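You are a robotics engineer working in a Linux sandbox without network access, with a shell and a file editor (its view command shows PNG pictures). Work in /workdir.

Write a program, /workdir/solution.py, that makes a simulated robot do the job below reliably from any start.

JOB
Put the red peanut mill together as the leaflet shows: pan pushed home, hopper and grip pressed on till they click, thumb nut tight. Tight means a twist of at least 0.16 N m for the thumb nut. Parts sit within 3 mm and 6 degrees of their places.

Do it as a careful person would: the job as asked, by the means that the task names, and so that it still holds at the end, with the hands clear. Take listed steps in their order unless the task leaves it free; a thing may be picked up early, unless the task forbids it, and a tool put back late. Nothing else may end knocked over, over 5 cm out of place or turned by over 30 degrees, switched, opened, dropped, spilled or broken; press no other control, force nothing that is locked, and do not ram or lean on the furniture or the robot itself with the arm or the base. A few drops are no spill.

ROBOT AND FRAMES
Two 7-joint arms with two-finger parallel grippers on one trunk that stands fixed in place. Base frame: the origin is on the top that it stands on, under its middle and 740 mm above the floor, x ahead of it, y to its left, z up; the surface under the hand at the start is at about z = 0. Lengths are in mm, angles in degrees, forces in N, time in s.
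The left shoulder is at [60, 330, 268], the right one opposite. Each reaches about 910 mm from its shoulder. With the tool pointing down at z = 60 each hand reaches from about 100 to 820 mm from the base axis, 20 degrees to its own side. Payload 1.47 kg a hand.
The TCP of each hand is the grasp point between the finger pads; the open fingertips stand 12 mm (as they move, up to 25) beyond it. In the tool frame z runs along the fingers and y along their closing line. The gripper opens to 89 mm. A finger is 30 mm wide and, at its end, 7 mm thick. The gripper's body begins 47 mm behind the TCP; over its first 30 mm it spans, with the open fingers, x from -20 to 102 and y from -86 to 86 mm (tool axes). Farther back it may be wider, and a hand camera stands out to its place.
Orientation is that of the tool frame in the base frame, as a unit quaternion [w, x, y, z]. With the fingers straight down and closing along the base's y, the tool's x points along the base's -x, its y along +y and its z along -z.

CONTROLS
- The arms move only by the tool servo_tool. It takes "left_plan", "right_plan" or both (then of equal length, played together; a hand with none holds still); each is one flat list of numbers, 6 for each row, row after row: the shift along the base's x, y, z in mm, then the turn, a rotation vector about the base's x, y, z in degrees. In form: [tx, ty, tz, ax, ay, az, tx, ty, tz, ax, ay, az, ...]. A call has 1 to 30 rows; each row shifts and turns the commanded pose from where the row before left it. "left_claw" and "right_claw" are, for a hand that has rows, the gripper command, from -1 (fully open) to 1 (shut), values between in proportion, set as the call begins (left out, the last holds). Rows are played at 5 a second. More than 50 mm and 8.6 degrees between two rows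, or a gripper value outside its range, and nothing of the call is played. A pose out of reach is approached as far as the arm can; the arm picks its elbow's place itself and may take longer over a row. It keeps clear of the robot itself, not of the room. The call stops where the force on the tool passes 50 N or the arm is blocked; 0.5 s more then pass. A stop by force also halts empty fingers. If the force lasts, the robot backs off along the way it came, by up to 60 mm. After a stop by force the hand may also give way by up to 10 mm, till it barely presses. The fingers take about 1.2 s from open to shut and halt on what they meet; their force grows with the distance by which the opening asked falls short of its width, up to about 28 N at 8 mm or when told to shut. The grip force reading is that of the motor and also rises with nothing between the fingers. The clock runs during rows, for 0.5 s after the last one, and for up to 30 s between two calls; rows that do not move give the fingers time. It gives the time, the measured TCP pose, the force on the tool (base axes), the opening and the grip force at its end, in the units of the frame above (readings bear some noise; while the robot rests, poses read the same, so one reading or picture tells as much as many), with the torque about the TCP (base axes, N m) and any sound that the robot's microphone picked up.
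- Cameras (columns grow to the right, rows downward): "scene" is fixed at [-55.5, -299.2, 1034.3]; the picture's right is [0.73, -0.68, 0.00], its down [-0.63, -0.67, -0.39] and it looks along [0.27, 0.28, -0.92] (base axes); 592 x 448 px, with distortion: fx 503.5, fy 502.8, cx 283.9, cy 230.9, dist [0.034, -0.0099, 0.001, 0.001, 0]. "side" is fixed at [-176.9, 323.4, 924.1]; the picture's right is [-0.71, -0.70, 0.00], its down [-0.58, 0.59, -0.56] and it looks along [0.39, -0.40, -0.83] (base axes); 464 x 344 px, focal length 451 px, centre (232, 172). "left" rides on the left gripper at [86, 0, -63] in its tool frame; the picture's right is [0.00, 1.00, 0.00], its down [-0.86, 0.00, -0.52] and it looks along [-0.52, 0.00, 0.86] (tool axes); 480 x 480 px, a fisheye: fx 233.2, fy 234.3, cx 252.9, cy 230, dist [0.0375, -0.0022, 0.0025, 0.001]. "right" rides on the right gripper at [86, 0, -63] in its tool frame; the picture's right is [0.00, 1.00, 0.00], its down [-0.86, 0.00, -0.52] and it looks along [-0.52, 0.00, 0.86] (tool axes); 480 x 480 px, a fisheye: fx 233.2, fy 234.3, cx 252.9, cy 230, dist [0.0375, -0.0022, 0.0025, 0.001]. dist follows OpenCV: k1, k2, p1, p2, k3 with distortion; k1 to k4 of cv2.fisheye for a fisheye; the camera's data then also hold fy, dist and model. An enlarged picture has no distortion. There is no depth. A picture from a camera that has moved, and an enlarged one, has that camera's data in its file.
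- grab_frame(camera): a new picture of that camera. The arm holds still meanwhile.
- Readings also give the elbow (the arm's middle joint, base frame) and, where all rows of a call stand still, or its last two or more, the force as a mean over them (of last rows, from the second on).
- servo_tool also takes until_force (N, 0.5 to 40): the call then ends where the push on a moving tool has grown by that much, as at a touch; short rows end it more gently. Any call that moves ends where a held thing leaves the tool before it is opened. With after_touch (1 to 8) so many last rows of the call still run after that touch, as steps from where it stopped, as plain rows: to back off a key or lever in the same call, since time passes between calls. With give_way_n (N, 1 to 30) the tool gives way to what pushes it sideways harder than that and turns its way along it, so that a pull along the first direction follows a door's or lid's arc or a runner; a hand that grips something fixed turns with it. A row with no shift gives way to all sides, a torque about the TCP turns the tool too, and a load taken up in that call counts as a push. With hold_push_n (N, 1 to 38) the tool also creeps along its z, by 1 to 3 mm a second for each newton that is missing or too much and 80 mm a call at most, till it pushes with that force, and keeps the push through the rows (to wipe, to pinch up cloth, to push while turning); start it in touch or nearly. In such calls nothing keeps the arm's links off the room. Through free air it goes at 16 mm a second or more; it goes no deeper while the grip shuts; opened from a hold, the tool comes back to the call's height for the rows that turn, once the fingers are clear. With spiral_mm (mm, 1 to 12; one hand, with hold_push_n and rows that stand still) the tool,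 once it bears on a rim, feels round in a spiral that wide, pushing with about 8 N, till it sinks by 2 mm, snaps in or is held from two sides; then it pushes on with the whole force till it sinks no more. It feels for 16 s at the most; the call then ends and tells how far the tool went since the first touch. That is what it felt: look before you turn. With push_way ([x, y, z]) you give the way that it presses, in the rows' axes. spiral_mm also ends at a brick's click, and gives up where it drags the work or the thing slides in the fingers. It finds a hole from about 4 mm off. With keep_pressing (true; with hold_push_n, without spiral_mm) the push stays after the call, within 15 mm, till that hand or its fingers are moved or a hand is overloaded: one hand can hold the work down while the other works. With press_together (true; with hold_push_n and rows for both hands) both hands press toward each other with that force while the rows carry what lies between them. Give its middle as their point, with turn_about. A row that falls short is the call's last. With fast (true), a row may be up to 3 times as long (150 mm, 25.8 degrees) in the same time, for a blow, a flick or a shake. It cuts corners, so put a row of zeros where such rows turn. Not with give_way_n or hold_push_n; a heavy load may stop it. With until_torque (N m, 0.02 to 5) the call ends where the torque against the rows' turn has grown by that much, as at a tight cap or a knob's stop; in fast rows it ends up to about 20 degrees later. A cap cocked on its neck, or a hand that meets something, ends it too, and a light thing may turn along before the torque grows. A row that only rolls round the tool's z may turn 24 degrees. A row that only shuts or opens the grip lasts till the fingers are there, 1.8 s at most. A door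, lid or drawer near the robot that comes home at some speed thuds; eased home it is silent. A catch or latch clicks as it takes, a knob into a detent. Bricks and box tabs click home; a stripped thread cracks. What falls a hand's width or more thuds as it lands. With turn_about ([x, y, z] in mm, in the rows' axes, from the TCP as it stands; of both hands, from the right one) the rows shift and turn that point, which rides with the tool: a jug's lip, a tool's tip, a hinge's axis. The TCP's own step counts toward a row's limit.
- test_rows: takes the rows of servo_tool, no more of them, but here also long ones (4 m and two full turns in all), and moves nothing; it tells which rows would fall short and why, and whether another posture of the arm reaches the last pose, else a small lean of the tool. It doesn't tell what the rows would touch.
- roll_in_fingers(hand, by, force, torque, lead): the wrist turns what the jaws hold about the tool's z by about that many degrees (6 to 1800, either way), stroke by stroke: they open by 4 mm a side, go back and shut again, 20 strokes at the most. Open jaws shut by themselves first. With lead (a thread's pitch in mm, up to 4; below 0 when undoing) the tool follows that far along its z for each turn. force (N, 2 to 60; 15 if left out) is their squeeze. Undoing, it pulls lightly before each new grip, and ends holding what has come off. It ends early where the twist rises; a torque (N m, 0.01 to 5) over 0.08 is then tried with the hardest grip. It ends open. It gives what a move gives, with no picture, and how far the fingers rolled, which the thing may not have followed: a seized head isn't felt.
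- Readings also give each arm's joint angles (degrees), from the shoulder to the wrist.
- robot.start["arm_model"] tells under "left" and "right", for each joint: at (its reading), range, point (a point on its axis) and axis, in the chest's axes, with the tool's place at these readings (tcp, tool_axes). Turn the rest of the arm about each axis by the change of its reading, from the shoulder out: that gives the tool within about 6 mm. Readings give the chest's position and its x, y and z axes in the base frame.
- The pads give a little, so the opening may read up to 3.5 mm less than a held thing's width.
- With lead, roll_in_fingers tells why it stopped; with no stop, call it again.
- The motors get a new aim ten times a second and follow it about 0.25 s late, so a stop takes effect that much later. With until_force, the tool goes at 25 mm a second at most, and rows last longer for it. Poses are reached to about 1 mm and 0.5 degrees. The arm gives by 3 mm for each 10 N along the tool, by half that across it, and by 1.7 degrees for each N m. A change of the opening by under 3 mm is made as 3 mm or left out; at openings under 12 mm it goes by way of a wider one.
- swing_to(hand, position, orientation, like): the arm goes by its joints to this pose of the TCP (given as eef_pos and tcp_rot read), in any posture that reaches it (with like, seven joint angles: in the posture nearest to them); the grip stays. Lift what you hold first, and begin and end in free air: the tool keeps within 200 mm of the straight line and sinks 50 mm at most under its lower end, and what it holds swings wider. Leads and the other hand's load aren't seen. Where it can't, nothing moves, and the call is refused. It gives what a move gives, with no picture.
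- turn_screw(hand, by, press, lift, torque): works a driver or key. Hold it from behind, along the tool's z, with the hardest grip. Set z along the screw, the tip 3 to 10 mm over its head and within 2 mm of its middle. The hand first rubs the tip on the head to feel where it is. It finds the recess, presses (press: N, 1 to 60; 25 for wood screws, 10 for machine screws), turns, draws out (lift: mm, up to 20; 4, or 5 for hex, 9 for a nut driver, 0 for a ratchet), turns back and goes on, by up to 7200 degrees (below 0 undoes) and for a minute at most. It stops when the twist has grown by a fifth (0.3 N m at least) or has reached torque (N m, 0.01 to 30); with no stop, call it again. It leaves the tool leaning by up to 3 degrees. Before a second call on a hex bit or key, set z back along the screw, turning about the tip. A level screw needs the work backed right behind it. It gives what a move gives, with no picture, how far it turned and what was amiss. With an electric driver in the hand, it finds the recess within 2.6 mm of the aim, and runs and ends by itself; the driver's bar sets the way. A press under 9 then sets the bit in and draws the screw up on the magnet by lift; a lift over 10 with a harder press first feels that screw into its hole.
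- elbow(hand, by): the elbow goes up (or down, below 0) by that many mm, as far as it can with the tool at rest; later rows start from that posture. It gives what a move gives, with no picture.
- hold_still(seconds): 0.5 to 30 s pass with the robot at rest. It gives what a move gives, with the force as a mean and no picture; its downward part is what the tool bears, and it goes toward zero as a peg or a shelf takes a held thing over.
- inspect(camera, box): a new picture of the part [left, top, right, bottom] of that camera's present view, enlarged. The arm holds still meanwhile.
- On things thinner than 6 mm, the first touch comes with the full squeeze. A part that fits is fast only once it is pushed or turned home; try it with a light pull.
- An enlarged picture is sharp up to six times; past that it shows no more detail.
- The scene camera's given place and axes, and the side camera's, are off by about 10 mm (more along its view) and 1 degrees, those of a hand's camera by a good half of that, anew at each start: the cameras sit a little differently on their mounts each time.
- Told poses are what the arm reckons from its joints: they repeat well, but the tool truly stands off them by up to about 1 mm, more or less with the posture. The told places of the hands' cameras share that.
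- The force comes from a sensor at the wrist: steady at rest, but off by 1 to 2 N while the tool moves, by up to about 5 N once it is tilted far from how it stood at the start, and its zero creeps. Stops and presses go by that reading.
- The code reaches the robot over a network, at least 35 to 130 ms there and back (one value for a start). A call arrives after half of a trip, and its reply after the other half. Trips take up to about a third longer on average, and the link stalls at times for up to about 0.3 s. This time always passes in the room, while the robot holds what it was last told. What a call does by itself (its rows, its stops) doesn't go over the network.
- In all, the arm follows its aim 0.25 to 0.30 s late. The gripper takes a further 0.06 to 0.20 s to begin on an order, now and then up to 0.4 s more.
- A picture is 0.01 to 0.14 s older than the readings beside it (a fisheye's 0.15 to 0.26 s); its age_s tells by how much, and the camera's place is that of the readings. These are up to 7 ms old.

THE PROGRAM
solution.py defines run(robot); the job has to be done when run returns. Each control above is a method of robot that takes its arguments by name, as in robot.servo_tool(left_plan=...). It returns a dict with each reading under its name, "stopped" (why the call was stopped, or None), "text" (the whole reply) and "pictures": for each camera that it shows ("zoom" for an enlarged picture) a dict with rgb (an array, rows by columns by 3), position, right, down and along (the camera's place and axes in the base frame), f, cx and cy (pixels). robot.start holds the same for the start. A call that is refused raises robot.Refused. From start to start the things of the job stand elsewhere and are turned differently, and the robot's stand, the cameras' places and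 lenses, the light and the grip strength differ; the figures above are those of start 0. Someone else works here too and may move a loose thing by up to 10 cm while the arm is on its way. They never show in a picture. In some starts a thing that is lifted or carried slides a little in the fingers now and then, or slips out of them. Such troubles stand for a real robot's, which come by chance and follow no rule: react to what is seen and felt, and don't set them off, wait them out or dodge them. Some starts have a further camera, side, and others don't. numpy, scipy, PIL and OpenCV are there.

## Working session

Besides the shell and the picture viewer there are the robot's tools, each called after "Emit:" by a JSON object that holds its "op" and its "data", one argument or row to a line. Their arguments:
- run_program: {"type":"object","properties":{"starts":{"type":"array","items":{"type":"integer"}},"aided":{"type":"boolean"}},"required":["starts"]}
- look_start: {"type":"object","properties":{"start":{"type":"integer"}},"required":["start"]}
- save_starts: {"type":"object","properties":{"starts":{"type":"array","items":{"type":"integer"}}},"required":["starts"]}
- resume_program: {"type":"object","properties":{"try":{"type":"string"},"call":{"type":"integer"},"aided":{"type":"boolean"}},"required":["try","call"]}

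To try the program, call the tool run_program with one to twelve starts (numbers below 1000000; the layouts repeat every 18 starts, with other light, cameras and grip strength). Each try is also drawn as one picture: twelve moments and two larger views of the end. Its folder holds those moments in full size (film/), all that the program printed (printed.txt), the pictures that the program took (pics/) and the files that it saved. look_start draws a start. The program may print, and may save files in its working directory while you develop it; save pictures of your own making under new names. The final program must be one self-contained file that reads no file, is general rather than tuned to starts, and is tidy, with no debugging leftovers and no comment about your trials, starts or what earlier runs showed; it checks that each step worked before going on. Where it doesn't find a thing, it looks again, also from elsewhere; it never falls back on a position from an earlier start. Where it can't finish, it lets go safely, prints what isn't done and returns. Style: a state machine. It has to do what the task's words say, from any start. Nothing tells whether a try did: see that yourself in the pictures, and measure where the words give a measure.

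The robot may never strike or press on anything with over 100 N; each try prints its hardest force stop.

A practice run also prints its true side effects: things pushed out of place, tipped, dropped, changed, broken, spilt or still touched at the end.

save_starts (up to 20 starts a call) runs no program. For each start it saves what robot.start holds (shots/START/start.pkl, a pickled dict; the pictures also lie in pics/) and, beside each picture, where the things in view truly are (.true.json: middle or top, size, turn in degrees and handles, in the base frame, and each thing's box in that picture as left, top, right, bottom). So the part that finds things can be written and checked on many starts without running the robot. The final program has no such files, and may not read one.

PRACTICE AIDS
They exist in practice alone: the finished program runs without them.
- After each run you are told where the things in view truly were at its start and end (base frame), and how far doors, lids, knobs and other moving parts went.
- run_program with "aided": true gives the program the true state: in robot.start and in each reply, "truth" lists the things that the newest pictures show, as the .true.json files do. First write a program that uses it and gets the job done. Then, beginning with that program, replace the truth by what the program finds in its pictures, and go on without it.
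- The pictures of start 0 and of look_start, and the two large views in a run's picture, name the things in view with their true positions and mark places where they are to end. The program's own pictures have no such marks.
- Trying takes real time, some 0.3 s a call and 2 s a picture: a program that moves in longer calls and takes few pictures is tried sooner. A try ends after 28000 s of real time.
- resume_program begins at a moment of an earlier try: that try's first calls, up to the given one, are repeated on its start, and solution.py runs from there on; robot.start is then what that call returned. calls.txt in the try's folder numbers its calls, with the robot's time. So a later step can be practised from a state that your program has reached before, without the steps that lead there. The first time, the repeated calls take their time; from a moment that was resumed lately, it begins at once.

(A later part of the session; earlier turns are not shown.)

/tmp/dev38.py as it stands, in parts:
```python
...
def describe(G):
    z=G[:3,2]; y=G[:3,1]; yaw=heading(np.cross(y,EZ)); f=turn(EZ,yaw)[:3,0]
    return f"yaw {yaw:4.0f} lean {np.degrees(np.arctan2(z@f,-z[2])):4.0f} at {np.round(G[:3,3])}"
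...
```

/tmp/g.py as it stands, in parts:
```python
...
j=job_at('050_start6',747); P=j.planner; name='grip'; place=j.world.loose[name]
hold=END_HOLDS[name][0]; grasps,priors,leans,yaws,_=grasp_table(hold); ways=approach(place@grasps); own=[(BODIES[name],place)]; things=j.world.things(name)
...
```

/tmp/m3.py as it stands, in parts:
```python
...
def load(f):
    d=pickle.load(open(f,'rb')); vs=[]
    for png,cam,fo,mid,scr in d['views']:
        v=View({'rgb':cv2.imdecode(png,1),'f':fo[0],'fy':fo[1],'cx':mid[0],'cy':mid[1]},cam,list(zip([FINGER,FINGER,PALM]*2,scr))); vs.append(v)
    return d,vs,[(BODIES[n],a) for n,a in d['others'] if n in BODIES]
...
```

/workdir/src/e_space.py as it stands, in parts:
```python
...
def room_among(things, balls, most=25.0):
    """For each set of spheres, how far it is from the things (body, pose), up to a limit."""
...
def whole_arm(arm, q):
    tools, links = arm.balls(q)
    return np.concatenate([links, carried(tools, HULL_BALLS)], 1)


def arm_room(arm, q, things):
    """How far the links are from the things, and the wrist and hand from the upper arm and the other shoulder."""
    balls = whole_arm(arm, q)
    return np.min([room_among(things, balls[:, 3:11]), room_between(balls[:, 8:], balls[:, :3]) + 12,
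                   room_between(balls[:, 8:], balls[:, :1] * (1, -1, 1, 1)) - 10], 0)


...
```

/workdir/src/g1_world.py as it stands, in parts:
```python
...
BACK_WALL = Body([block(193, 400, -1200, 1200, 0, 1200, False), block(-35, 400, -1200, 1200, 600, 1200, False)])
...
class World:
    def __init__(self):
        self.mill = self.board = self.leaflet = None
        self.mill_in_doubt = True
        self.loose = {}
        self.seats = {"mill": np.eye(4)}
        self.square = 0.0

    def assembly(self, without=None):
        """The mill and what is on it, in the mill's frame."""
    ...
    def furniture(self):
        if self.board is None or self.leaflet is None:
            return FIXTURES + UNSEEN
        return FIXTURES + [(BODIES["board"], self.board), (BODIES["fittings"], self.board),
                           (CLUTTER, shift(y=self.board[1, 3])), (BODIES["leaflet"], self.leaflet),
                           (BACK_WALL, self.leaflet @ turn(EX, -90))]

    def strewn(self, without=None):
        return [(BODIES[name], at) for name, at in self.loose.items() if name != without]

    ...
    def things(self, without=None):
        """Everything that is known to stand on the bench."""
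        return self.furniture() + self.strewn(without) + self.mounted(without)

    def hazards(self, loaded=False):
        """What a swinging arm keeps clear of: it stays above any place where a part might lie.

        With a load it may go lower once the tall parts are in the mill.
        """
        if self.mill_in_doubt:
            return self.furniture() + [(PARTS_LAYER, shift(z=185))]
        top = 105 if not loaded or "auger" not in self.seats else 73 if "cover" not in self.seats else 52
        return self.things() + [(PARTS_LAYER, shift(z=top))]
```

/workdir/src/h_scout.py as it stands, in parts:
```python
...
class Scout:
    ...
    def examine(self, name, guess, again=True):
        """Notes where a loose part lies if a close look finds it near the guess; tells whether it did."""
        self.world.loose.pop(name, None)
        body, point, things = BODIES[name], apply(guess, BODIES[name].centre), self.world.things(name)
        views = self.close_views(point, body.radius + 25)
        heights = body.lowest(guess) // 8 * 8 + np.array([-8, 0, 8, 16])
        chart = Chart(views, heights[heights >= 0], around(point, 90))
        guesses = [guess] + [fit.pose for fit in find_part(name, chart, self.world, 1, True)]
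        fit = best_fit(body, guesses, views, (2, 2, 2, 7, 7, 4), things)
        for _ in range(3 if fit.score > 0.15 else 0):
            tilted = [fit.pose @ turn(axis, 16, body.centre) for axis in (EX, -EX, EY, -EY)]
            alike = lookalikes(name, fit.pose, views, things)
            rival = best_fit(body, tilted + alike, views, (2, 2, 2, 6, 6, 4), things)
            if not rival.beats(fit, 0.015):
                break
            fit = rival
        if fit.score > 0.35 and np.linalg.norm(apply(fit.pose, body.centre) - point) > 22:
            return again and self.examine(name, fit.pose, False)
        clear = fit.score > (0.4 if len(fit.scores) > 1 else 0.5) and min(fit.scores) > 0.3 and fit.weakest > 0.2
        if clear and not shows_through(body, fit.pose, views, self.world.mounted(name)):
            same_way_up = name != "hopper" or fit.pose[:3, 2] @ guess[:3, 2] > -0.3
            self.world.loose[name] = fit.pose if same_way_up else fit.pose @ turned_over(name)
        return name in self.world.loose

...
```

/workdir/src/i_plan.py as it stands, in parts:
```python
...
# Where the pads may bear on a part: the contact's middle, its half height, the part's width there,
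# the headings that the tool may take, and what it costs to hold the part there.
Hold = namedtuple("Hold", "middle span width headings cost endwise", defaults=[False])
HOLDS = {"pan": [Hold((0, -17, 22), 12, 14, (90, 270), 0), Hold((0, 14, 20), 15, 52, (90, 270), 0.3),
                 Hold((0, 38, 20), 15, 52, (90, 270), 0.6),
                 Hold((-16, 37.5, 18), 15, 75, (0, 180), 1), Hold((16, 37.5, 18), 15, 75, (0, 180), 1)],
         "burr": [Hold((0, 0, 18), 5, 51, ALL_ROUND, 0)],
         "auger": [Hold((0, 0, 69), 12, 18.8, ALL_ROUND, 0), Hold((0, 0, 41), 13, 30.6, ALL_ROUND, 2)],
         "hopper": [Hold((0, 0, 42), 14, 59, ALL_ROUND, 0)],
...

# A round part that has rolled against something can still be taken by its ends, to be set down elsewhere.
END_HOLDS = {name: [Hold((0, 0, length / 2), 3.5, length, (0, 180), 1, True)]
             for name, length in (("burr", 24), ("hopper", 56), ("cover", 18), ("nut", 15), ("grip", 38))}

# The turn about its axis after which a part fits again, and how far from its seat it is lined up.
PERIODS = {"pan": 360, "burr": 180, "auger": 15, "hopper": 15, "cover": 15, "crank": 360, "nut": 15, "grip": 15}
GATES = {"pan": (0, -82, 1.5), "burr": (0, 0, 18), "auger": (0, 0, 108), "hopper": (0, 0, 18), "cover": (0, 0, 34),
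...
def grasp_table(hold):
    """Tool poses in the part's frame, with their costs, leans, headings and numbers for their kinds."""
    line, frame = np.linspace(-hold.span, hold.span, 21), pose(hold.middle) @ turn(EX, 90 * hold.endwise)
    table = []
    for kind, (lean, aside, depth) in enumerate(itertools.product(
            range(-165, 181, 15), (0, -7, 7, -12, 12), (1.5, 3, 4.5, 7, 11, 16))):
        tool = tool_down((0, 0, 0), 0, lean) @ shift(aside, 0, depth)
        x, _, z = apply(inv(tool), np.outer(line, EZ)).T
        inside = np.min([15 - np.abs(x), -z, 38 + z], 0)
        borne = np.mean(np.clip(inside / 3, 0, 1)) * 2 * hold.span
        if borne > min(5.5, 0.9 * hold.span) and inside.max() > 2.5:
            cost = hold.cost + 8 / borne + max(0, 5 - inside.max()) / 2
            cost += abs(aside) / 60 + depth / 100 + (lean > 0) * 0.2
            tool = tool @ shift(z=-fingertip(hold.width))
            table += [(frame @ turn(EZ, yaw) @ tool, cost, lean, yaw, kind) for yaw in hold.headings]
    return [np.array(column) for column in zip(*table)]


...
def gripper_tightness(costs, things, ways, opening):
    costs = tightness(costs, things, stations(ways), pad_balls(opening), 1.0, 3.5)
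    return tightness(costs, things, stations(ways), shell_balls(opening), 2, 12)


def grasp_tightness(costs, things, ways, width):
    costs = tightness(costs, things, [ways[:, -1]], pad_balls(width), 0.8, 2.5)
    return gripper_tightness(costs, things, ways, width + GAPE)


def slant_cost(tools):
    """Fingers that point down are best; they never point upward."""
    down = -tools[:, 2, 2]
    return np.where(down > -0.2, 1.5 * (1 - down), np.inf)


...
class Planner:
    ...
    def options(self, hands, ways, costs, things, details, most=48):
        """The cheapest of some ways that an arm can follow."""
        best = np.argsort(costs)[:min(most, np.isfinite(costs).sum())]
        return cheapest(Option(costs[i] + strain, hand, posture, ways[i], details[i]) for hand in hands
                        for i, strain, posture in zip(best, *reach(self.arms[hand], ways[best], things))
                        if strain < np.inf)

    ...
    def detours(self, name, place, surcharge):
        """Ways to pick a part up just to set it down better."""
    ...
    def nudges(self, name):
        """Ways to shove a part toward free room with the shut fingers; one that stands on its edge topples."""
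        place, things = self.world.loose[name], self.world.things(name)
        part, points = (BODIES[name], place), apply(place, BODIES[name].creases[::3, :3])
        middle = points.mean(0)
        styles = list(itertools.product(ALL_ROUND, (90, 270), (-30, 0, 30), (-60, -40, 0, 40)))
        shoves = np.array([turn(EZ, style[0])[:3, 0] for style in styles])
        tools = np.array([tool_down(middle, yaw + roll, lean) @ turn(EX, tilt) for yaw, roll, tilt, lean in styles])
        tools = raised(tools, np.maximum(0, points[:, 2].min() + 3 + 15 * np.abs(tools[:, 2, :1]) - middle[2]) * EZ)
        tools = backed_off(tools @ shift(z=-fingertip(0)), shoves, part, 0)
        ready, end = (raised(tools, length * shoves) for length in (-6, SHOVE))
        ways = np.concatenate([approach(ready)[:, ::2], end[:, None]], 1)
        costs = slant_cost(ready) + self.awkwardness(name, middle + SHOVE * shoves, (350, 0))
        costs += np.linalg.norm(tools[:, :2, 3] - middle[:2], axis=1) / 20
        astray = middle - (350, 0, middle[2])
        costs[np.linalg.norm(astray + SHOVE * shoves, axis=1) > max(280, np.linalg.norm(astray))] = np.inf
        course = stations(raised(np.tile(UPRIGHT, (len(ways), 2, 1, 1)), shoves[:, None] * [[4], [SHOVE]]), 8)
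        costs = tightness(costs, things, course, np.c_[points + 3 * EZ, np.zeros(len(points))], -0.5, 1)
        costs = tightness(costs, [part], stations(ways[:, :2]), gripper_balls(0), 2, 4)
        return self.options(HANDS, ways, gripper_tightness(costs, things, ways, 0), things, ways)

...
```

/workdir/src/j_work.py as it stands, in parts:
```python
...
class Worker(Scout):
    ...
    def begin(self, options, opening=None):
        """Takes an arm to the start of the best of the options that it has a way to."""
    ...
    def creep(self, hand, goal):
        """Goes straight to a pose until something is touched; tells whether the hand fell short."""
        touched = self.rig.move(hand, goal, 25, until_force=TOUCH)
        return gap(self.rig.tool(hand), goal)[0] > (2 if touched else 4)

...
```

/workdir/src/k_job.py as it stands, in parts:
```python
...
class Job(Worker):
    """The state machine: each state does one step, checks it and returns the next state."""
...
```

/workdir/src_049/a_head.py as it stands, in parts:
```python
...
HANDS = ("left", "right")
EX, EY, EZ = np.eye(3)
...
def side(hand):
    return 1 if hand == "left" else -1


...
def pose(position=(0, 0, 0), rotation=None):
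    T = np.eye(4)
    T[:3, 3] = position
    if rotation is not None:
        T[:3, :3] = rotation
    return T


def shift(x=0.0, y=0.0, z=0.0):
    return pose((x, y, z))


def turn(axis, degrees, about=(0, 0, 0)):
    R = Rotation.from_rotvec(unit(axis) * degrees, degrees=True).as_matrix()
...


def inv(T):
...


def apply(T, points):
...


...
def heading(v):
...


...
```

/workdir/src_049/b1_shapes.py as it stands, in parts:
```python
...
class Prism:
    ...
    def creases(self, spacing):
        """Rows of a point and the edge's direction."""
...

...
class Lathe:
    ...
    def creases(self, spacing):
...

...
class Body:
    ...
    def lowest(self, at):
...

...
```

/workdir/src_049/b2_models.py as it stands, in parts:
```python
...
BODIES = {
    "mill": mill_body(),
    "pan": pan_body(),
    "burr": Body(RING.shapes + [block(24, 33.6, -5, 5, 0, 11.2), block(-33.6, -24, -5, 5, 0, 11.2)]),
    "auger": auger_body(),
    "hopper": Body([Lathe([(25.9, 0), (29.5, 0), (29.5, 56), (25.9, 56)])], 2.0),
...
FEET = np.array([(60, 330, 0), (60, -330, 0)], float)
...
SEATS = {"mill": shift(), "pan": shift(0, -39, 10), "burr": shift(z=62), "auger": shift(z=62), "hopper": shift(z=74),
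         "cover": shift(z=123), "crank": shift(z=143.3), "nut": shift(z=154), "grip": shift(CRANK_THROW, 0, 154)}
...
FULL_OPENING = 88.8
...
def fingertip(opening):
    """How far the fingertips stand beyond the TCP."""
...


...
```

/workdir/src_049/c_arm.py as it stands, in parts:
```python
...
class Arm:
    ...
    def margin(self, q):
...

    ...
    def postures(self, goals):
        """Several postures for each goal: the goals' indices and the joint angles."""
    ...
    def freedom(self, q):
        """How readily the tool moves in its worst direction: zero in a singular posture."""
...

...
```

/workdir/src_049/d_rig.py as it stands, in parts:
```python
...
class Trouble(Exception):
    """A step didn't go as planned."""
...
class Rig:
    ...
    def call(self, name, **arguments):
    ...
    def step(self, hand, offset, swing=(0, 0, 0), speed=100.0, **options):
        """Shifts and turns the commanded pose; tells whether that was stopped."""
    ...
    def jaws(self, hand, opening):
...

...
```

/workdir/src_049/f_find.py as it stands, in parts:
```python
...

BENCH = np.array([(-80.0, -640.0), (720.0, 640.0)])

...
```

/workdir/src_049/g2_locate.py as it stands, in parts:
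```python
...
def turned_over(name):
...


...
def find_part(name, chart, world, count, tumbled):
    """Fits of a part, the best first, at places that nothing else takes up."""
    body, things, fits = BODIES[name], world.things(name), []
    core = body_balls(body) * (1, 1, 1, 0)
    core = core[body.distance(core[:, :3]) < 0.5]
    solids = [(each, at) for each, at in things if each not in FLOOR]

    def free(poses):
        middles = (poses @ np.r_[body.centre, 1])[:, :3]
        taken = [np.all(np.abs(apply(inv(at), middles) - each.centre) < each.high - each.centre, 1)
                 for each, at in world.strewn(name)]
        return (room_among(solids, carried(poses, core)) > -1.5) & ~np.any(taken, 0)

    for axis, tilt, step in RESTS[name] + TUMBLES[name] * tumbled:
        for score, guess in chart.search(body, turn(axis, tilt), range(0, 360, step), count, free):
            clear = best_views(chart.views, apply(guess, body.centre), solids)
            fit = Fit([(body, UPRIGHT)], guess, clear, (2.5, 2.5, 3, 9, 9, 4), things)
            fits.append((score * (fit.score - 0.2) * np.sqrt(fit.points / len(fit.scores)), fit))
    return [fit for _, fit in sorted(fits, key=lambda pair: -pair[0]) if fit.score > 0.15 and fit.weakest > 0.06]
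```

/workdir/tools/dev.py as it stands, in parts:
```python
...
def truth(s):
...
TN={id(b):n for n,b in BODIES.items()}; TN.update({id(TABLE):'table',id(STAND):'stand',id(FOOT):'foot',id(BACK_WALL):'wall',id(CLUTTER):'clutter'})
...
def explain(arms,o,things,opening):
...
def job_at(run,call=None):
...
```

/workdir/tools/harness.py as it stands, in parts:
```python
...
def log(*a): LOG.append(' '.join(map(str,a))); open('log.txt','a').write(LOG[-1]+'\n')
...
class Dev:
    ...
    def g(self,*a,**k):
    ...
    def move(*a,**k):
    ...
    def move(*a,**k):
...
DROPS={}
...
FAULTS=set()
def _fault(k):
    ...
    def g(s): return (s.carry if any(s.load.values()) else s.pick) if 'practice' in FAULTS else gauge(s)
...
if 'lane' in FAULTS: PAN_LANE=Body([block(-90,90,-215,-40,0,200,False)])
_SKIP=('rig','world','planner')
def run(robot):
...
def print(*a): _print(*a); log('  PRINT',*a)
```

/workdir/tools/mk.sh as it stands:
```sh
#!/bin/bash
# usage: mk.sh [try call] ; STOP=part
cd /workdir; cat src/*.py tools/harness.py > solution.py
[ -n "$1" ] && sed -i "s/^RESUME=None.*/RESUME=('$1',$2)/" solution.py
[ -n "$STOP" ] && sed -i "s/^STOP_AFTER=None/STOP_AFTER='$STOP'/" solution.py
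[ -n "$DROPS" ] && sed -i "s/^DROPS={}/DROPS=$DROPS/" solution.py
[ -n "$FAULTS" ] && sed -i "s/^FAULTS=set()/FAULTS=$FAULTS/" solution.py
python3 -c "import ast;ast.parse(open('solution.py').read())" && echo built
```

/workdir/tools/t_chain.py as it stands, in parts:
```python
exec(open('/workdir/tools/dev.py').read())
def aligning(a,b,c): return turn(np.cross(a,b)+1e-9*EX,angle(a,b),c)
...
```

```bash
cd /workdir && python3 - <<'E'
def sub(f,a,b):
    s=open(f).read(); assert s.count(a)==1,(f,a,s.count(a)); open(f,'w').write(s.replace(a,b))
f='src/i_plan.py'
sub(f,'''# the headings that the tool may take, and what it costs to hold the part there.
Hold = namedtuple("Hold", "middle span width headings cost endwise", defaults=[False])
''','''# the headings that the tool may take, and what it costs to hold the part there. A round part that has rolled
# against something can still be taken by its ends, at a radius from its axis, to be set down elsewhere.
Hold = namedtuple("Hold", "middle span width headings cost radius", defaults=[0])
''')
s=open(f).read(); a=s.index('\n# A round part that has rolled against something can still be taken by its ends, to be'); b=s.index('\n# The turn about its axis')
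s=s[:a]+'''END_HOLDS = {name: [Hold((0, 0, length / 2), 2, length, (0, 180), 0, radius)] for name, length, radius in
             (("burr", 24, 16), ("hopper", 56, 18), ("cover", 18, 12), ("nut", 15, 4), ("grip", 38, 5))}
'''+s[b:]
open(f,'w').write(s)
sub(f,'''    line, frame = np.linspace(-hold.span, hold.span, 21), pose(hold.middle) @ turn(EX, 90 * hold.endwise)
''','''    line, frame = np.linspace(-hold.span, hold.span, 21), pose(hold.middle) @ turn(EX, 90 * (hold.radius > 0))
''')
sub(f,'''            tool = tool @ shift(z=-fingertip(hold.width))
''','''            tool = tool @ shift(z=-fingertip(hold.width) - hold.radius)
''')
E
python3 /tmp/g.py | head -22 | cut -c1-200
```

```text
1340 730
own pads 730
pads 95
open pads 95
shell 11
way 11
own 11
yaw -107 lean   29 at [  75. -234.   33.] 2.9 [array([inf]), array([inf])] 15.999999999999998
yaw   73 lean  -59 at [  75. -234.   33.] 2.9 [array([inf]), array([inf])] 16.0
yaw -107 lean   29 at [  75. -233.   34.] 3.2 [array([inf]), array([inf])] 15.999999999999998
yaw   73 lean  -59 at [  75. -233.   34.] 3.4 [array([inf]), array([inf])] 16.0
yaw -107 lean   29 at [  73. -239.   37.] 3.9 [array([inf]), array([inf])] 15.999999999999998
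yaw   73 lean  -59 at [  74. -235.   38.] 5.4 [array([inf]), array([inf])] 16.0
yaw   73 lean  -59 at [  76. -232.   35.] 5.7 [array([inf]), array([inf])] 16.0
yaw -107 lean   29 at [  76. -232.   35.] 5.8 [array([inf]), array([inf])] 15.999999999999998
yaw -107 lean   29 at [  73. -238.   39.] 5.8 [array([inf]), array([inf])] 15.999999999999998
yaw -107 lean   29 at [  77. -228.   33.] 6.1 [array([inf]), array([inf])] 15.999999999999998
yaw   73 lean  -59 at [  77. -228.   29.] 8.3 [array([inf]), array([inf])] 16.0
foot -4.0
yaw   73 lean    1 at [  72. -244.   37.] [ 7.   0.  21.9] 2.2 foot -49.4
yaw   73 lean  -14 at [  73. -238.   37.] [ 7.   0.  24.4] 2.2 foot -48.4
yaw   73 lean    1 at [  72. -244.   33.] [ 7.   0.  17.9] 2.2 foot -49.8
```

```bash
cd /workdir && cat > /tmp/g2.py <<'E'
exec(open('/tmp/g.py').read().split("for i in np.argsort(c)[:12]")[0])
for i in np.argsort(c)[:2]:
    print(describe(ways[i,-1]),ways[i,:,:3,3].round())
    for h in HANDS:
        arm=j.rig.arms[h]
        for st in range(3):
            idx,q=arm.postures(ways[i,st][None])
            for each in q[:7]:
                b=whole_arm(arm,each[None]); r=sorted((room_among([t],b[:,3:11]).min(),TN.get(id(t[0]),'?')) for t in things)[0]
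                print('  ',h,st,each.round(),'margin',arm.margin(each).round(),'room',arm_room(arm,each[None],things).round(),r[1],round(r[0]),'free',arm.freedom(each).round(2))
E
python3 /tmp/g2.py | tail -n +8 | cut -c1-200
```

```text
yaw -107 lean   29 at [  75. -234.   33.] [[ 112. -167.  161.]
 [  69. -232.   82.]
 [  75. -234.   33.]]
   left 0 [ 90.  -2.  -4. 143.  24.  10. 134.] margin 31.0 room [-3.] stand -3 free [0.17]
   left 0 [ 93.  -2.  -8. 143.  24.  10. 134.] margin 31.0 room [-3.] stand -3 free [0.16]
   left 0 [ 87.  -2.  -1. 143.  24.  10. 134.] margin 31.0 room [-3.] stand -3 free [0.17]
   left 0 [ 89.  -2.  -4. 143.  24.  10. 134.] margin 31.0 room [-3.] stand -3 free [0.17]
   left 0 [  98.   14.  -25.  113. -148.  -29.  -59.] margin 27.0 room [25.] ? 25 free [0.23]
   left 1 [ 83.  20.   8. 133.  13.  -2. 148.] margin 27.0 room [-20.] stand -20 free [0.19]
   left 1 [155.  45. -67. 124.  92.  34.  96.] margin 15.0 room [-37.] stand -37 free [0.37]
   left 1 [ 82.  20.   8. 133.  11.  -2. 149.] margin 26.0 room [-18.] stand -18 free [0.19]
   left 1 [ 85.  19.   6. 132.  19.  -2. 142.] margin 33.0 room [-23.] stand -23 free [0.18]
   left 1 [  63.   22.   20.  130.  -42.    0. -167.] margin 8.0 room [12.] ? 25 free [0.16]
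   left 1 [ 63.  34.  39. 105. 129. -24.  26.] margin 46.0 room [5.] stand 5 free [0.24]
   left 1 [ 109.   33.  -35.  107. -120.  -27.  -77.] margin 43.0 room [-38.] stand -38 free [0.21]
   left 2 [ 79.  28.  10. 132.   6.  -9. 152.] margin 23.0 room [-7.] stand -7 free [0.25]
   left 2 [156.  62. -70. 123. 107.  45.  93.] margin 14.0 room [-24.] stand -24 free [0.46]
   left 2 [ 79.  28.  12. 131.  21.  -9. 138.] margin 37.0 room [-19.] stand -19 free [0.23]
   left 2 [ 100.   36.  -27.  112. -102.  -21.  -98.] margin 49.0 room [-25.] stand -25 free [0.1]
   left 2 [ 65.  38.  37. 111. 104. -20.  50.] margin 50.0 room [-3.] stand -3 free [0.11]
   left 2 [ 100.   36.  -27.  112. -102.  -21.  -98.] margin 49.0 room [-25.] stand -25 free [0.1]
   right 0 [ 81. -29.  -3. 155.  -5.  84.   9.] margin 19.0 room [25.] ? 25 free [0.58]
   right 0 [ 82. -30.  -4. 155.  -6.  84.  10.] margin 19.0 room [25.] ? 25 free [0.58]
   right 0 [ 79. -29.  -1. 155.  -5.  84.   9.] margin 19.0 room [25.] ? 25 free [0.58]
   right 0 [ 81. -29.  -2. 155.  -5.  84.   9.] margin 19.0 room [25.] ? 25 free [0.58]
   right 0 [ 81. -29.  -3. 155.  -5.  84.  10.] margin 19.0 room [25.] ? 25 free [0.58]
   right 2 [  68.   19.   19.  150.  171.  -42. -156.] margin 4.0 room [-2.] stand -2 free [0.45]
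   right 2 [ 125.   25.  -47.  151. -161.  -43.  168.] margin 7.0 room [-1.] stand -1 free [0.35]
yaw   73 lean  -59 at [  75. -234.   33.] [[ 112. -167.  161.]
 [  69. -232.   83.]
 [  75. -234.   33.]]
   left 0 [  84.   -2.   -4.  143.  134.   26. -157.] margin 18.0 room [24.] stand 24 free [0.31]
   left 0 [  83.   -2.   -2.  143.  134.   26. -157.] margin 18.0 room [24.] stand 24 free [0.31]
   left 0 [  84.   -2.   -4.  143.  134.   26. -157.] margin 18.0 room [24.] stand 24 free [0.31]
   left 0 [ 63.  15.   1. 151. -44. -49.   2.] margin 21.0 room [25.] ? 25 free [0.31]
   left 1 [ 74.  35.   4. 139. -25. -53.  -8.] margin 17.0 room [-9.] stand -9 free [0.42]
   left 1 [ 69.  36.  10. 139. -23. -52. -13.] margin 18.0 room [-14.] stand -14 free [0.41]
   left 1 [ 109.   21.  -23.  131.  149.   34. -163.] margin 12.0 room [-24.] stand -24 free [0.41]
   left 1 [ 108.   21.  -22.  131.  149.   34. -164.] margin 11.0 room [-24.] stand -24 free [0.4]
   left 1 [ 73.  35.   6. 139. -25. -53.  -9.] margin 17.0 room [-10.] stand -10 free [0.42]
   left 2 [ 73.  46.   5. 134. -24. -57. -12.] margin 13.0 room [-13.] stand -13 free [0.47]
   left 2 [ 68.  46.  10. 135. -23. -56. -17.] margin 14.0 room [-19.] stand -19 free [0.46]
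   left 2 [ 109.   30.  -24.  130.  152.   42. -164.] margin 11.0 room [-39.] stand -39 free [0.47]
   left 2 [ 108.   29.  -23.  130.  152.   42. -165.] margin 10.0 room [-38.] stand -38 free [0.47]
   left 2 [ 72.  46.   6. 134. -24. -57. -13.] margin 13.0 room [-15.] stand -15 free [0.47]
   right 0 [  79.    1.   -4.  137.   -2.  100. -173.] margin 2.0 room [25.] ? 25 free [0.61]
   right 0 [  81.    1.   -6.  137.   -2.  100. -173.] margin 2.0 room [25.] ? 25 free [0.61]
   right 0 [  78.    1.   -2.  137.   -2.  100. -173.] margin 2.0 room [25.] ? 25 free [0.61]
   right 0 [  79.    1.   -4.  137.   -2.  100. -173.] margin 2.0 room [25.] ? 25 free [0.61]
   right 1 [  83.    2.   -3.  154.    2.   82. -171.] margin 4.0 room [25.] ? 25 free [0.58]
   right 1 [  85.    2.   -5.  154.    2.   82. -171.] margin 4.0 room [25.] ? 25 free [0.58]
   right 1 [  81.    2.   -1.  154.    2.   82. -170.] margin 5.0 room [25.] ? 25 free [0.58]
   right 1 [  82.    2.   -3.  154.    2.   82. -171.] margin 4.0 room [25.] ? 25 free [0.58]
   right 1 [  93.   38.  -15.  134. -172.  -69.   -1.] margin 1.0 room [-7.] stand -7 free [0.67]
   right 2 [  74.   13.    4.  154.    0.   72. -170.] margin 5.0 room [7.] stand 7 free [0.57]
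   right 2 [  76.   13.    2.  154.    1.   72. -171.] margin 4.0 room [7.] stand 7 free [0.57]
   right 2 [  72.   13.    6.  154.   -0.   72. -170.] margin 5.0 room [7.] stand 7 free [0.57]
   right 2 [  74.   13.    4.  154.    0.   72. -170.] margin 5.0 room [7.] stand 7 free [0.57]
   right 2 [ 67.  47.  13. 130. 173. -63.  19.] margin 2.0 room [-22.] stand -22 free [0.66]
   right 2 [  95.   48.  -18.  130. -168.  -64.   -6.] margin 6.0 room [-26.] stand -26 free [0.66]
```

```bash
cd /workdir && cat > /tmp/g3.py <<'E'
exec(open('/workdir/tools/dev.py').read())
j=job_at('050_start6',747); P=j.planner; w=j.world; name='grip'; B=BODIES[name]
def lying(xy,yaw):
    R=turn(EZ,yaw)@turn(EY,83); R=pose(-apply(R,B.centre))@R; return pose((*xy,-B.lowest(R)))@R
def report(tag,T):
    w.loose[name]=T; o=P.detours(name,T,3); n=P.nudges(name)
    print(tag,apply(T,B.centre).round(),'detours',len(o),o and (o[0].hand,round(float(o[0].cost),1),o[0].detail.width),'nudges',len(n),n and (n[0].hand,round(float(n[0].cost),1),(n[0].way[2]-n[0].way[1])[:2,3].round()),flush=True)
for a in range(-90,136,22):
    d=turn(EZ,a)[:2,0]; report(f'foot {a}',lying(FEET[1][:2]+79.5*d,a+90))
for a in (0,-30,-60,-90):
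    d=turn(EZ,a)[:2,0]; report(f'stand {a}',lying(67*d,a+90))
for xy in ((0,-150),(-50,-150),(40,-150),(100,-100),(100,-480),(250,-560),(-30,-470)):
    for yaw in (0,90,200): report(f'free {yaw}',lying(xy,yaw))
E
python3 /tmp/g3.py
```

```text
foot -90 [  60. -410.   14.] detours 0 [] nudges 3 ('right', 11.9, array([41.,  0.]))
foot -68 [  90. -404.   14.] detours 0 [] nudges 1 ('right', 11.4, array([40., 11.]))
foot -46 [ 115. -387.   14.] detours 0 [] nudges 1 ('right', 11.3, array([29., 29.]))
foot -24 [ 133. -362.   14.] detours 0 [] nudges 2 ('right', 10.7, array([21., 36.]))
foot -2 [ 139. -333.   14.] detours 0 [] nudges 1 ('right', 11.2, array([11., 40.]))
foot 20 [ 135. -303.   14.] detours 2 ('left', 23.5, 38) nudges 0 []
foot 42 [ 119. -277.   14.] detours 1 ('left', 23.9, 38) nudges 1 ('left', 12.4, array([ 36., -21.]))
foot 64 [  95. -259.   14.] detours 2 ('left', 23.5, 38) nudges 1 ('left', 12.1, array([ 36., -21.]))
foot 86 [  66. -251.   14.] detours 1 ('left', 28.1, 38) nudges 0 []
foot 108 [  35. -254.   14.] detours 0 [] nudges 2 ('right', 11.6, array([40., 11.]))
foot 130 [   9. -269.   14.] detours 1 ('left', 28.0, 38) nudges 3 ('right', 11.4, array([29., 29.]))
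stand 0 [67.  0. 14.] detours 0 [] nudges 4 ('left', 8.8, array([11., 40.]))
stand -30 [ 58. -33.  14.] detours 0 [] nudges 4 ('left', 8.2, array([21., 36.]))
stand -60 [ 34. -58.  14.] detours 1 ('right', 31.6, 38) nudges 0 []
stand -90 [  0. -67.  14.] detours 1 ('right', 30.9, 38) nudges 3 ('right', 11.0, array([ 40., -11.]))
free 0 [   0. -150.   14.] detours 51 ('left', 6.5, 29) nudges 19 ('right', 5.8, array([ 20., -36.]))
free 90 [   0. -150.   14.] detours 20 ('right', 17.5, 29) nudges 19 ('right', 6.1, array([29., 29.]))
free 200 [   0. -150.   14.] detours 47 ('right', 7.6, 29) nudges 21 ('right', 5.9, array([ 20., -36.]))
free 0 [ -50. -150.   14.] detours 74 ('left', 7.3, 29) nudges 24 ('right', 5.7, array([ 36., -21.]))
free 90 [ -50. -150.   14.] detours 36 ('right', 10.0, 29) nudges 23 ('right', 5.7, array([36., 20.]))
free 200 [ -50. -150.   14.] detours 59 ('right', 6.7, 29) nudges 27 ('right', 5.8, array([ 36., -21.]))
free 0 [  40. -150.   14.] detours 33 ('left', 6.3, 29) nudges 19 ('left', 6.2, array([ 0., 41.]))
free 90 [  40. -150.   14.] detours 19 ('right', 10.5, 29) nudges 18 ('left', 5.9, array([ 0., 41.]))
free 200 [  40. -150.   14.] detours 41 ('right', 8.9, 29) nudges 18 ('left', 5.8, array([ 0., 41.]))
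free 0 [ 100. -100.   14.] detours 30 ('left', 5.9, 29) nudges 23 ('left', 6.1, array([21., 36.]))
free 90 [ 100. -100.   14.] detours 27 ('left', 8.2, 29) nudges 31 ('left', 5.7, array([-11.,  40.]))
free 200 [ 100. -100.   14.] detours 33 ('left', 8.8, 29) nudges 33 ('left', 5.8, array([-11.,  40.]))
free 0 [ 100. -480.   14.] detours 27 ('right', 7.6, 29) nudges 19 ('right', 6.6, array([36., 20.]))
free 90 [ 100. -480.   14.] detours 18 ('right', 22.9, 29) nudges 18 ('right', 6.5, array([36., 20.]))
free 200 [ 100. -480.   14.] detours 28 ('right', 8.9, 29) nudges 19 ('right', 6.8, array([36., 20.]))
free 0 [ 250. -560.   14.] detours 40 ('right', 5.6, 29) nudges 32 ('right', 6.2, array([ 0., 41.]))
free 90 [ 250. -560.   14.] detours 33 ('right', 7.7, 29) nudges 31 ('right', 6.1, array([-40.,  11.]))
free 200 [ 250. -560.   14.] detours 39 ('right', 8.8, 29) nudges 38 ('right', 6.1, array([ 0., 41.]))
free 0 [ -30. -470.   14.] detours 37 ('right', 11.6, 29) nudges 17 ('right', 7.2, array([-29.,  29.]))
free 90 [ -30. -470.   14.] detours 23 ('right', 15.9, 29) nudges 15 ('right', 6.9, array([ 40., -11.]))
free 200 [ -30. -470.   14.] detours 42 ('right', 7.2, 29) nudges 13 ('right', 6.9, array([-29.,  29.]))
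```

```bash
cd /workdir && python3 - <<'E'
def sub(f,a,b):
    s=open(f).read(); assert s.count(a)==1,(f,a,s.count(a)); open(f,'w').write(s.replace(a,b))
f='src/i_plan.py'
sub(f,'''(90, 270), (-30, 0, 30), (-60, -40, 0, 40)))''','''(90, 270), range(-45, 46, 15), range(-60, 41, 20)))''')
sub(f,'''gripper_tightness(costs, things, ways, 0), things, ways)''','''gripper_tightness(costs, things, ways, 0), things, ways, 250)''')
E
time python3 /tmp/g3.py | head -15; cat > /tmp/g4.py <<'E'
exec(open('/workdir/tools/dev.py').read())
j=job_at('050_start6',747); P=j.planner
t=time.time()
for o in P.nudges('grip'): print(o.hand,round(o.cost,1),(o.way[2]-o.way[1])[:2,3].round(),o.way[1][:3,3].round(),o.way[1][:3,2].round(2),explain(j.rig.arms,o,j.world.things('grip'),0))
print(time.time()-t)
E
python3 /tmp/g4.py
```

```text
foot -90 [  60. -410.   14.] detours 0 [] nudges 5 ('right', 11.9, array([41.,  0.]))
foot -68 [  90. -404.   14.] detours 0 [] nudges 3 ('right', 11.4, array([40., 11.]))
foot -46 [ 115. -387.   14.] detours 0 [] nudges 3 ('right', 11.3, array([29., 29.]))
foot -24 [ 133. -362.   14.] detours 0 [] nudges 4 ('right', 10.7, array([21., 36.]))
foot -2 [ 139. -333.   14.] detours 0 [] nudges 2 ('right', 11.2, array([11., 40.]))
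foot 20 [ 135. -303.   14.] detours 2 ('left', 23.5, 38) nudges 0 []
foot 42 [ 119. -277.   14.] detours 1 ('left', 23.9, 38) nudges 1 ('left', 12.4, array([ 36., -21.]))
foot 64 [  95. -259.   14.] detours 2 ('left', 23.5, 38) nudges 2 ('right', 11.8, array([ 36., -21.]))
foot 86 [  66. -251.   14.] detours 1 ('left', 28.1, 38) nudges 2 ('right', 12.1, array([41.,  0.]))
foot 108 [  35. -254.   14.] detours 0 [] nudges 3 ('right', 11.6, array([40., 11.]))
foot 130 [   9. -269.   14.] detours 1 ('left', 28.0, 38) nudges 8 ('left', 10.5, array([29., 29.]))
stand 0 [67.  0. 14.] detours 0 [] nudges 4 ('left', 8.8, array([11., 40.]))
stand -30 [ 58. -33.  14.] detours 0 [] nudges 6 ('left', 7.5, array([21., 36.]))
stand -60 [ 34. -58.  14.] detours 1 ('right', 31.6, 38) nudges 2 ('left', 8.0, array([36., 20.]))
stand -90 [  0. -67.  14.] detours 1 ('right', 30.9, 38) nudges 4 ('right', 11.0, array([ 40., -11.]))
right 10.9 [41.  0.] [  37. -235.   32.] [-0.26 -0.62 -0.74] pads foot 1.8; shell table 3.9; strain 3.0 links ? 25 self 67 q [78, -6, -6, 167, 3, 61, -15]
right 11.1 [ 40. -11.] [  39. -226.   32.] [-0.17 -0.62 -0.77] pads foot 1.8; shell table 7.3; strain 3.0 links stand 21 self 67 q [82, -9, -5, 169, 0, 60, 1]
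left 11.1 [ 40. -11.] [  43. -223.   28.] [-0.47 -0.74 -0.48] pads table 3.1; shell stand 15.0; strain 3.0 links mill 13 self 199 q [56, 52, 9, 120, -63, -51, 13]
right 11.8 [ 40. -11.] [  42. -228.   32.] [-0.41 -0.53 -0.74] pads foot 1.3; shell table 3.9; strain 3.2 links ? 25 self 64 q [71, -7, -9, 169, 6, 61, -12]
left 13.4 [41.  0.] [  37. -235.   32.] [-0.26 -0.62 -0.74] pads foot 1.8; shell table 3.9; strain 2.8 links stand 18 self 221 q [67, 37, 5, 126, -59, -29, -143]
left 18.2 [ 40. -11.] [  42. -228.   32.] [-0.41 -0.53 -0.74] pads foot 1.3; shell table 3.9; strain 9.6 links ? 25 self 238 q [34, 59, 57, 97, 154, -20, -24]
1.3211524486541748Traceback (most recent call last):
  File "/tmp/g3.py", line 13, in <module>
    for yaw in (0,90,200): report(f'free {yaw}',lying(xy,yaw))
                           ~~~~~~^^^^^^^^^^^^^^^^^^^^^^^^^^^^^
  File "/tmp/g3.py", line 7, in report
    print(tag,apply(T,B.centre).round(),'detours',len(o),o and (o[0].hand,round(float(o[0].cost),1),o[0].detail.width),'nudges',len(n),n and (n[0].hand,round(float(n[0].cost),1),(n[0].way[2]-n[0].way[1])[:2,3].round()),flush=True)
    ~~~~~^^^^^^^^^^^^^^^^^^^^^^^^^^^^^^^^^^^^^^^^^^^^^^^^^^^^^^^^^^^^^^^^^^^^^^^^^^^^^^^^^^^^^^^^^^^^^^^^^^^^^^^^^^^^^^^^^^^^^^^^^^^^^^^^^^^^^^^^^^^^^^^^^^^^^^^^^^^^^^^^^^^^^^^^^^^^^^^^^^^^^^^^^^^^^^^^^^^^^^^^^^^^^^^^^^^^^^^^^^^^^
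BrokenPipeError: [Errno 32] Broken pipe
Exception ignored on flushing sys.stdout:
BrokenPipeError: [Errno 32] Broken pipe

real	0m28.598s
user	0m47.391s
sys	0m2.340s
```

```bash
cd /workdir && python3 - <<'E'
def sub(f,a,b):
    s=open(f).read(); assert s.count(a)==1,(f,a,s.count(a)); open(f,'w').write(s.replace(a,b))
f='src/g1_world.py'
sub(f,'''        self.square = 0.0

''','''        self.square = self.wall_gap = 0.0

''')
sub(f,'''(BACK_WALL, self.leaflet @ turn(EX, -90))]''','''(BACK_WALL, self.leaflet @ shift(self.wall_gap) @ turn(EX, -90))]''')
sub(f,'''    def strewn(self''','''    def note(self, name, place):
        """Notes where a loose part lies; the wall is taken to be right behind the leaflet till a part shows more."""
        self.loose[name] = place
        beyond = apply(inv(self.leaflet) @ place, BODIES[name].creases[:, :3])[:, 0].max() - BACK_WALL.shapes[0].box[0][0]
        self.wall_gap = max(self.wall_gap, beyond + 2)

    def strewn(self''')
sub(f,'''    def hazards(self''','''    def in_sight(self, without):
        """The things that may stand before a part in a picture."""
        return [(body, at) for body, at in self.things(without) if body is not BACK_WALL]

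    def hazards(self''')
sub(f,'''        beyond = apply(inv(self.leaflet) @ place, BODIES[name].creases[:, :3])[:, 0].max() - BACK_WALL.shapes[0].box[0][0]
        self.wall_gap = max(self.wall_gap, beyond + 2)
''','''        depth = apply(inv(self.leaflet) @ place, BODIES[name].creases[:, :3])[:, 0].max()
        self.wall_gap = max(self.wall_gap, depth + 2 - BODIES["leaflet"].high[0])
''')
sub('src/g2_locate.py','''BODIES[name], world.things(name), []''','''BODIES[name], world.in_sight(name), []''')
sub('src/h_scout.py','''apply(guess, BODIES[name].centre), self.world.things(name)''','''apply(guess, BODIES[name].centre), self.world.in_sight(name)''')
sub('src/h_scout.py','''            self.world.loose[name] = fit.pose if same_way_up else fit.pose @ turned_over(name)''','''            self.world.note(name, fit.pose if same_way_up else fit.pose @ turned_over(name))''')
sub('src/f_find.py','(720.0, 640.0)','(750.0, 640.0)')
E
python3 -c "
exec(open('/workdir/tools/dev.py').read())
print(BODIES['leaflet'].low,BODIES['leaflet'].high)
print([round(truth(s)['leaflet']['centre'][0]) for s in range(18)])"; grep -n "^[0-9]* grip" runs/049_start106/log.txt | head; tools/mk.sh 050_start6 747
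```

```text
[   0.    0. -210.] [193. 265. 210.]
[558, 611, 615, 603, 605, 609, 613, 597, 611, 600, 560, 560, 555, 608, 610, 606, 610, 618]
143:514 grip pick (sim 860, real 1426)
148:525 grip carry (sim 882, real 1454)
153:529 grip recover (sim 889, real 1464)
154:530 grip seek (sim 891, real 1466)
162:585 grip take_stock (sim 971, real 1559)
169:659 grip recover (sim 1084, real 1702)
170:659 grip seek (sim 1084, real 1702)
171:659 grip take_stock (sim 1084, real 1702)
178:736 grip recover (sim 1208, real 1835)
179:736 grip seek (sim 1208, real 1835)
built
```

Emit:
{"op": "resume_program", "data": {
  "try": "050_start6",
  "call": 747
}}

```text
start 6: the program ran to its end; ended at 1491 s after 200 calls; force stops 0; side effects: none; picture: runs/051_start6/film.png
truly, at the start (base frame, mm): peanut mill middle [296.0, -110.0, 90.0], turned -83.0 degrees; catch pan middle [383.0, 115.0, 26.0], turned -84.0 degrees; ring burr middle [150.0, -204.0, 16.0], turned -44.0 degrees; auger middle [436.0, -381.0, 54.0], turned -121.0 degrees; hopper cover middle [375.0, 282.0, 9.0], turned 7.0 degrees; crank middle [339.0, -268.0, 28.0], turned -56.0 degrees; hopper middle [213.0, 20.0, 36.0], turned 173.0 degrees; thumb nut middle [171.0, 102.0, 16.0], turned -33.0 degrees; crank grip middle [200.0, -308.0, 22.0], turned -113.0 degrees; mill leaflet middle [613.0, -51.0, 133.0], turned -91.0 degrees; mill board middle [311.0, -95.0, 12.0], turned -89.0 degrees
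truly, at the end (base frame, mm): peanut mill middle [297.0, -110.0, 90.0], turned -83.0 degrees; catch pan middle [299.0, -110.0, 36.0], turned -83.0 degrees; ring burr middle [317.0, -108.0, 82.0], turned 97.0 degrees; auger middle [317.0, -108.0, 116.0], turned 6.0 degrees; hopper cover middle [317.0, -108.0, 140.0], turned 9.0 degrees; crank middle [321.0, -144.0, 163.0], turned -84.0 degrees; hopper middle [317.0, -108.0, 110.0], turned 150.0 degrees; thumb nut middle [317.0, -108.0, 169.0], turned 92.0 degrees; crank grip middle [325.0, -184.0, 177.0], turned 155.0 degrees; mill board middle [311.0, -95.0, 12.0], turned -89.0 degrees; mill leaflet middle [613.0, -51.0, 133.0], turned -91.0 degrees
grip, nudge: the grip isn't where it was
grip, carry: the grip has left the left hand
The mill is assembled.
```

```bash
cd /workdir && grep -v "^   ease\|^   slide" runs/051_start6/log.txt | cut -c1-190
```

```text
747 grip pick (sim 0, real 1205)
747 grip nudge (sim 0, real 1206)
   > 748 r  p [125.5, -197.5, 237.9] F [0.9, 0.1, -0.2] w 0.0
   begin right cost 10.9 to [  99.6 -252.2   23.9] tilt 138 q [81, -17, -3, 149, 6, 90, -9]
   confirm 752 grip [0.25] w0.03 n70 [ 26.2 -15.5   0.1] [-0.1  0.  20. ] 
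  PRINT grip, nudge: the grip isn't where it was
!! TROUBLE
752 grip recover (sim 1171, real 1216)
752 grip seek (sim 1171, real 1216)
   examine 765 grip [0.57, 0.6] w0.54 n432 [  4.9 -74.   14.4] tilt 84 yaw 25 
765 grip pick (sim 1193, real 1245)
765 grip nudge (sim 1193, real 1246)
   begin right cost 8.4 to [ -64.6 -313.1   21.8] tilt 132 q [139, -7, 6, 143, -37, 79, -97]
   confirm 769 grip [0.62] w0.55 n217 [ 0.2 -1.3  0. ] [ 0. -0.  0.] 
   examine 783 grip [0.61, 0.69] w0.54 n373 [ 34.7 -73.1  15. ] tilt 85 yaw -11 
783 grip pick (sim 1242, real 1305)
783 grip nudge (sim 1242, real 1306)
   > 784 l  p [333.6, 469.4, 359.3] F [-0.2, 0.1, 0.3] w 0.0
   REFUSED swing_to it found no way there; nothing left [79, 20, 1, 106, 27, 87, 17] from [[19, -15, -8, 128, -18, 126, -100], [-5, -27, -22, 119, 2, 95, -124]]
   begin right cost 8.0 to [ -61.2 -282.9   22.4] tilt 132 q [135, -12, 7, 148, -39, 77, -99]
   confirm 795 grip [0.64] w0.60 n219 [ 0.1 -1.7 -0.3] [ 0.5 -0.  -0.1] 
   examine 808 grip [0.62, 0.65] w0.61 n399 [ 64.9 -70.5  14.9] tilt 85 yaw 4 
808 grip pick (sim 1304, real 1384)
   begin left cost 4.3 w29 yaw 15 lean 45 at [-19.4  -5.2  37.2] q [69, 10, 0, 120, 36, 78, -118]
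   confirm 814 grip [0.62] w0.52 n156 [ 0.2  0.4 -0.1] [ 0.7 -0.  -0. ] 
   confirm 817 grip [0.64] w0.56 n147 [ 0.3 -0.2  0.2] [ 0.2 -0.  -0.1] 
   > 819 l  p [82.3, -74.4, 36.4] F [0.0, 0.3, 0.5] w 28.3
821 grip carry (sim 1328, real 1413)
   > 839 swing_to ['heard: thud', 'stopped (left hand): the held thing left the tool; the commanded pose is now the measured one']
  PRINT grip, carry: the grip has left the left hand
!! TROUBLE
839 grip recover (sim 1347, real 1443)
840 grip verify (sim 1348, real 1445)
   crank [0.56, 0.54] n362 [-0.1  0.2  0.5] [-1.2  2.7  0.2]
   verify 847 grip [0.11, 0.09] w0.06 n411 [-0.9 -0.4  0.3] [2.6 0.8 0.5] [0.45/1013 [-0.3 -0.6  0.7]] [0.49/996 [-0.6  0.2  0.9]]
847 grip seek (sim 1358, real 1460)
   examine 859 grip [0.57, 0.62] w0.54 n425 [ 112.9 -229.3   13.7] tilt 82 yaw -78 
859 grip pick (sim 1376, real 1483)
   begin left cost 6.5 w29 yaw 165 lean -75 at [-20.4   5.5  25.4] q [71, 21, -1, 101, 20, 68, -12]
   confirm 865 grip [0.64] w0.58 n212 [1.3 0.6 0.3] [ 0.  -0.1  0.2] 
   confirm 868 grip [0.59] w0.54 n201 [-0.1  0.3  0.6] [-0.1  0.4 -0.5] 
   > 870 l  p [122.0, -230.7, 35.6] F [-0.5, 0.2, 0.6] w 28.3
872 grip carry (sim 1404, real 1514)
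   begin left cost 2.9 to [ 75.4   0.7 150.9] tilt 3 q [30, 53, 14, 65, 52, 105, -120]
   crank [0.58, 0.47] n384 [0.1 0.7 0.3] [-0.7  2.9 -0.3]
   measure 890 grip [0.42, 0.49] w0.36 n369 [-0.5 -0.7  0.1] [-0.9  1.1 -0. ] [0.57/322 [0.6 0.7 0.8]] [0.49/1229 [0.3 0.6 0.2]]
890 grip insert (sim 1424, real 1547)
   crank [0.58, 0.58] n330 [0.2 0.6 0.2] [-2.   2.6 -0.3]
   measure 894 grip [0.42, 0.5] w0.40 n362 [ 0.2 -0.1 -0.3] [ 0.6 -0.7 -0.1] [0.57/300 [ 0.3 -0.1  1. ]] [0.59/498 [-0.4 -0.2  0.9]]
   crank [0.54, 0.59] n338 [0.2 0.6 0.1] [-2.5  2.5 -0.3]
   measure 898 grip [0.4, 0.5] w0.39 n362 [-0.1 -0.1  0.1] [-0.2  0.  -0. ] [0.54/315 [ 0.2 -0.2  0.8]] [0.62/489 [-0.5 -0.   1.1]]
912 grip verify (sim 1446, real 1579)
   crank [0.61, 0.63] n280 [0.2 0.4 0.1] [-3.1  2.7 -0.1]
   verify 915 grip [0.43, 0.37] w0.31 n366 [ 0.5 -0.1  0.7] [ 3.3 -0.1 -0.3] [0.56/320 [0.4 0.1 0.8]] [0.63/500 [ 0.  -0.1  0.7]]
915 grip press (sim 1447, real 1582)
   begin right cost 0.1 (0, 0) q [35, -32, -8, 136, 0, 78, -8]
   > 933 r ['heard: snap'] p [330.6, -184.7, 217.9] F [0.6, -4.5, 16.1] w 0.0
935 grip verify (sim 1474, real 1614)
   verify 937 grip [0.49] w0.41 n208 [-0.1 -0.3 -0.6] [ 3.4 -0.1 -0.2] [0.50/957 [-0.3 -1.3  1.6]]
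937 None review (sim 1475, real 1616)
937 pan verify (sim 1475, real 1616)
   verify 944 pan [0.39, 0.45] w0.34 n372 [ 0.6 -0.6  0. ] [ 0.1 -0.   0.2] [0.54/715 [-0.6 -0.7  0.6]] [0.56/811 [-0.2 -0.6  0.3]]
944 None review (sim 1486, real 1629)
  PRINT The mill is assembled.
truth {}
end 946 sim 1491.0 real 1634 {'pan': 1, 'auger': 1, 'grip': 3} mill [ 316.5 -107.1    8. ] -83.4
```

```bash
cd /workdir && python3 - <<'E'
s=open('tools/harness.py').read()
s=s.replace("_SKIP=('rig'","""_seating=Planner.seating
def _st(s,n):
    if 'practice' not in FAULTS or 'pan' in s.world.seats: return _seating(s,n)
    s.world.seats['pan']=SEATS['pan']; r=_seating(s,n); del s.world.seats['pan']; return r
Planner.seating=_st
_pk=Job.pick
def _p3(s):
    if s.part=='grip' and _fault('endwise'):
        keep=HOLDS['grip']; HOLDS['grip']=[]
        try: return _pk(s)
        finally: HOLDS['grip']=keep
    r=_pk(s); q=DROPS.get(s.part)
    if q and q[0] in('wall','foot') and s.load[s.hand]:
        kind=q.pop(0); h=s.hand; w=s.world; G=s.load[h].pose; B=BODIES[s.part]
        if kind=='wall': goal=apply(w.leaflet,(193,0,0))*(1,1,0)+(0,310*side(h),0); d=EX; back=(100,120,140)
        else: a=np.random.default_rng().uniform(-40,70)*-side(h); d=-turn(EZ,a)[:3,0]; goal=FEET[int(h=='right')]-66*d; back=(110,140,170)
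        P=[]
        for b in back:
          for spin in range(0,360,15):
            for e in (90,-90):
                R=turn(EZ,heading(d)+e)@turn(EY,90)@turn(EZ,spin); P.append(pose(goal-b*d+30*EZ)@pose(-apply(R,B.centre))@R)
        P=np.array([[shift(z=110)@p,p] for p in P]); ways=P@G
        c=grasp_tightness(slant_cost(ways[:,-1])+np.repeat([0,1,2],48),w.things(s.part),ways,29)
        o=s.begin(s.planner.options([h],ways,c,w.things(s.part),[None]*len(ways))); s.creep(h,o.way[1])
        s.rig.step(h,d*45+EZ*15,speed=110,**{h+'_claw':1-2*60/FULL_OPENING}); s.rig.move(h,o.way[0]); s.rig.call('hold_still',seconds=3); s.rig.jaws(h,0)
        log('  ## THROWN',kind,goal); raise Trouble('thrown')
    return r
_p3.__name__='pick'; Job.pick=_p3
_SKIP=('rig'""")
open('tools/harness.py','w').write(s)
E
DROPS="{'grip':['wall','foot','wall','foot']}" FAULTS="{'practice','endwise'}" tools/mk.sh
```

```text
built
```

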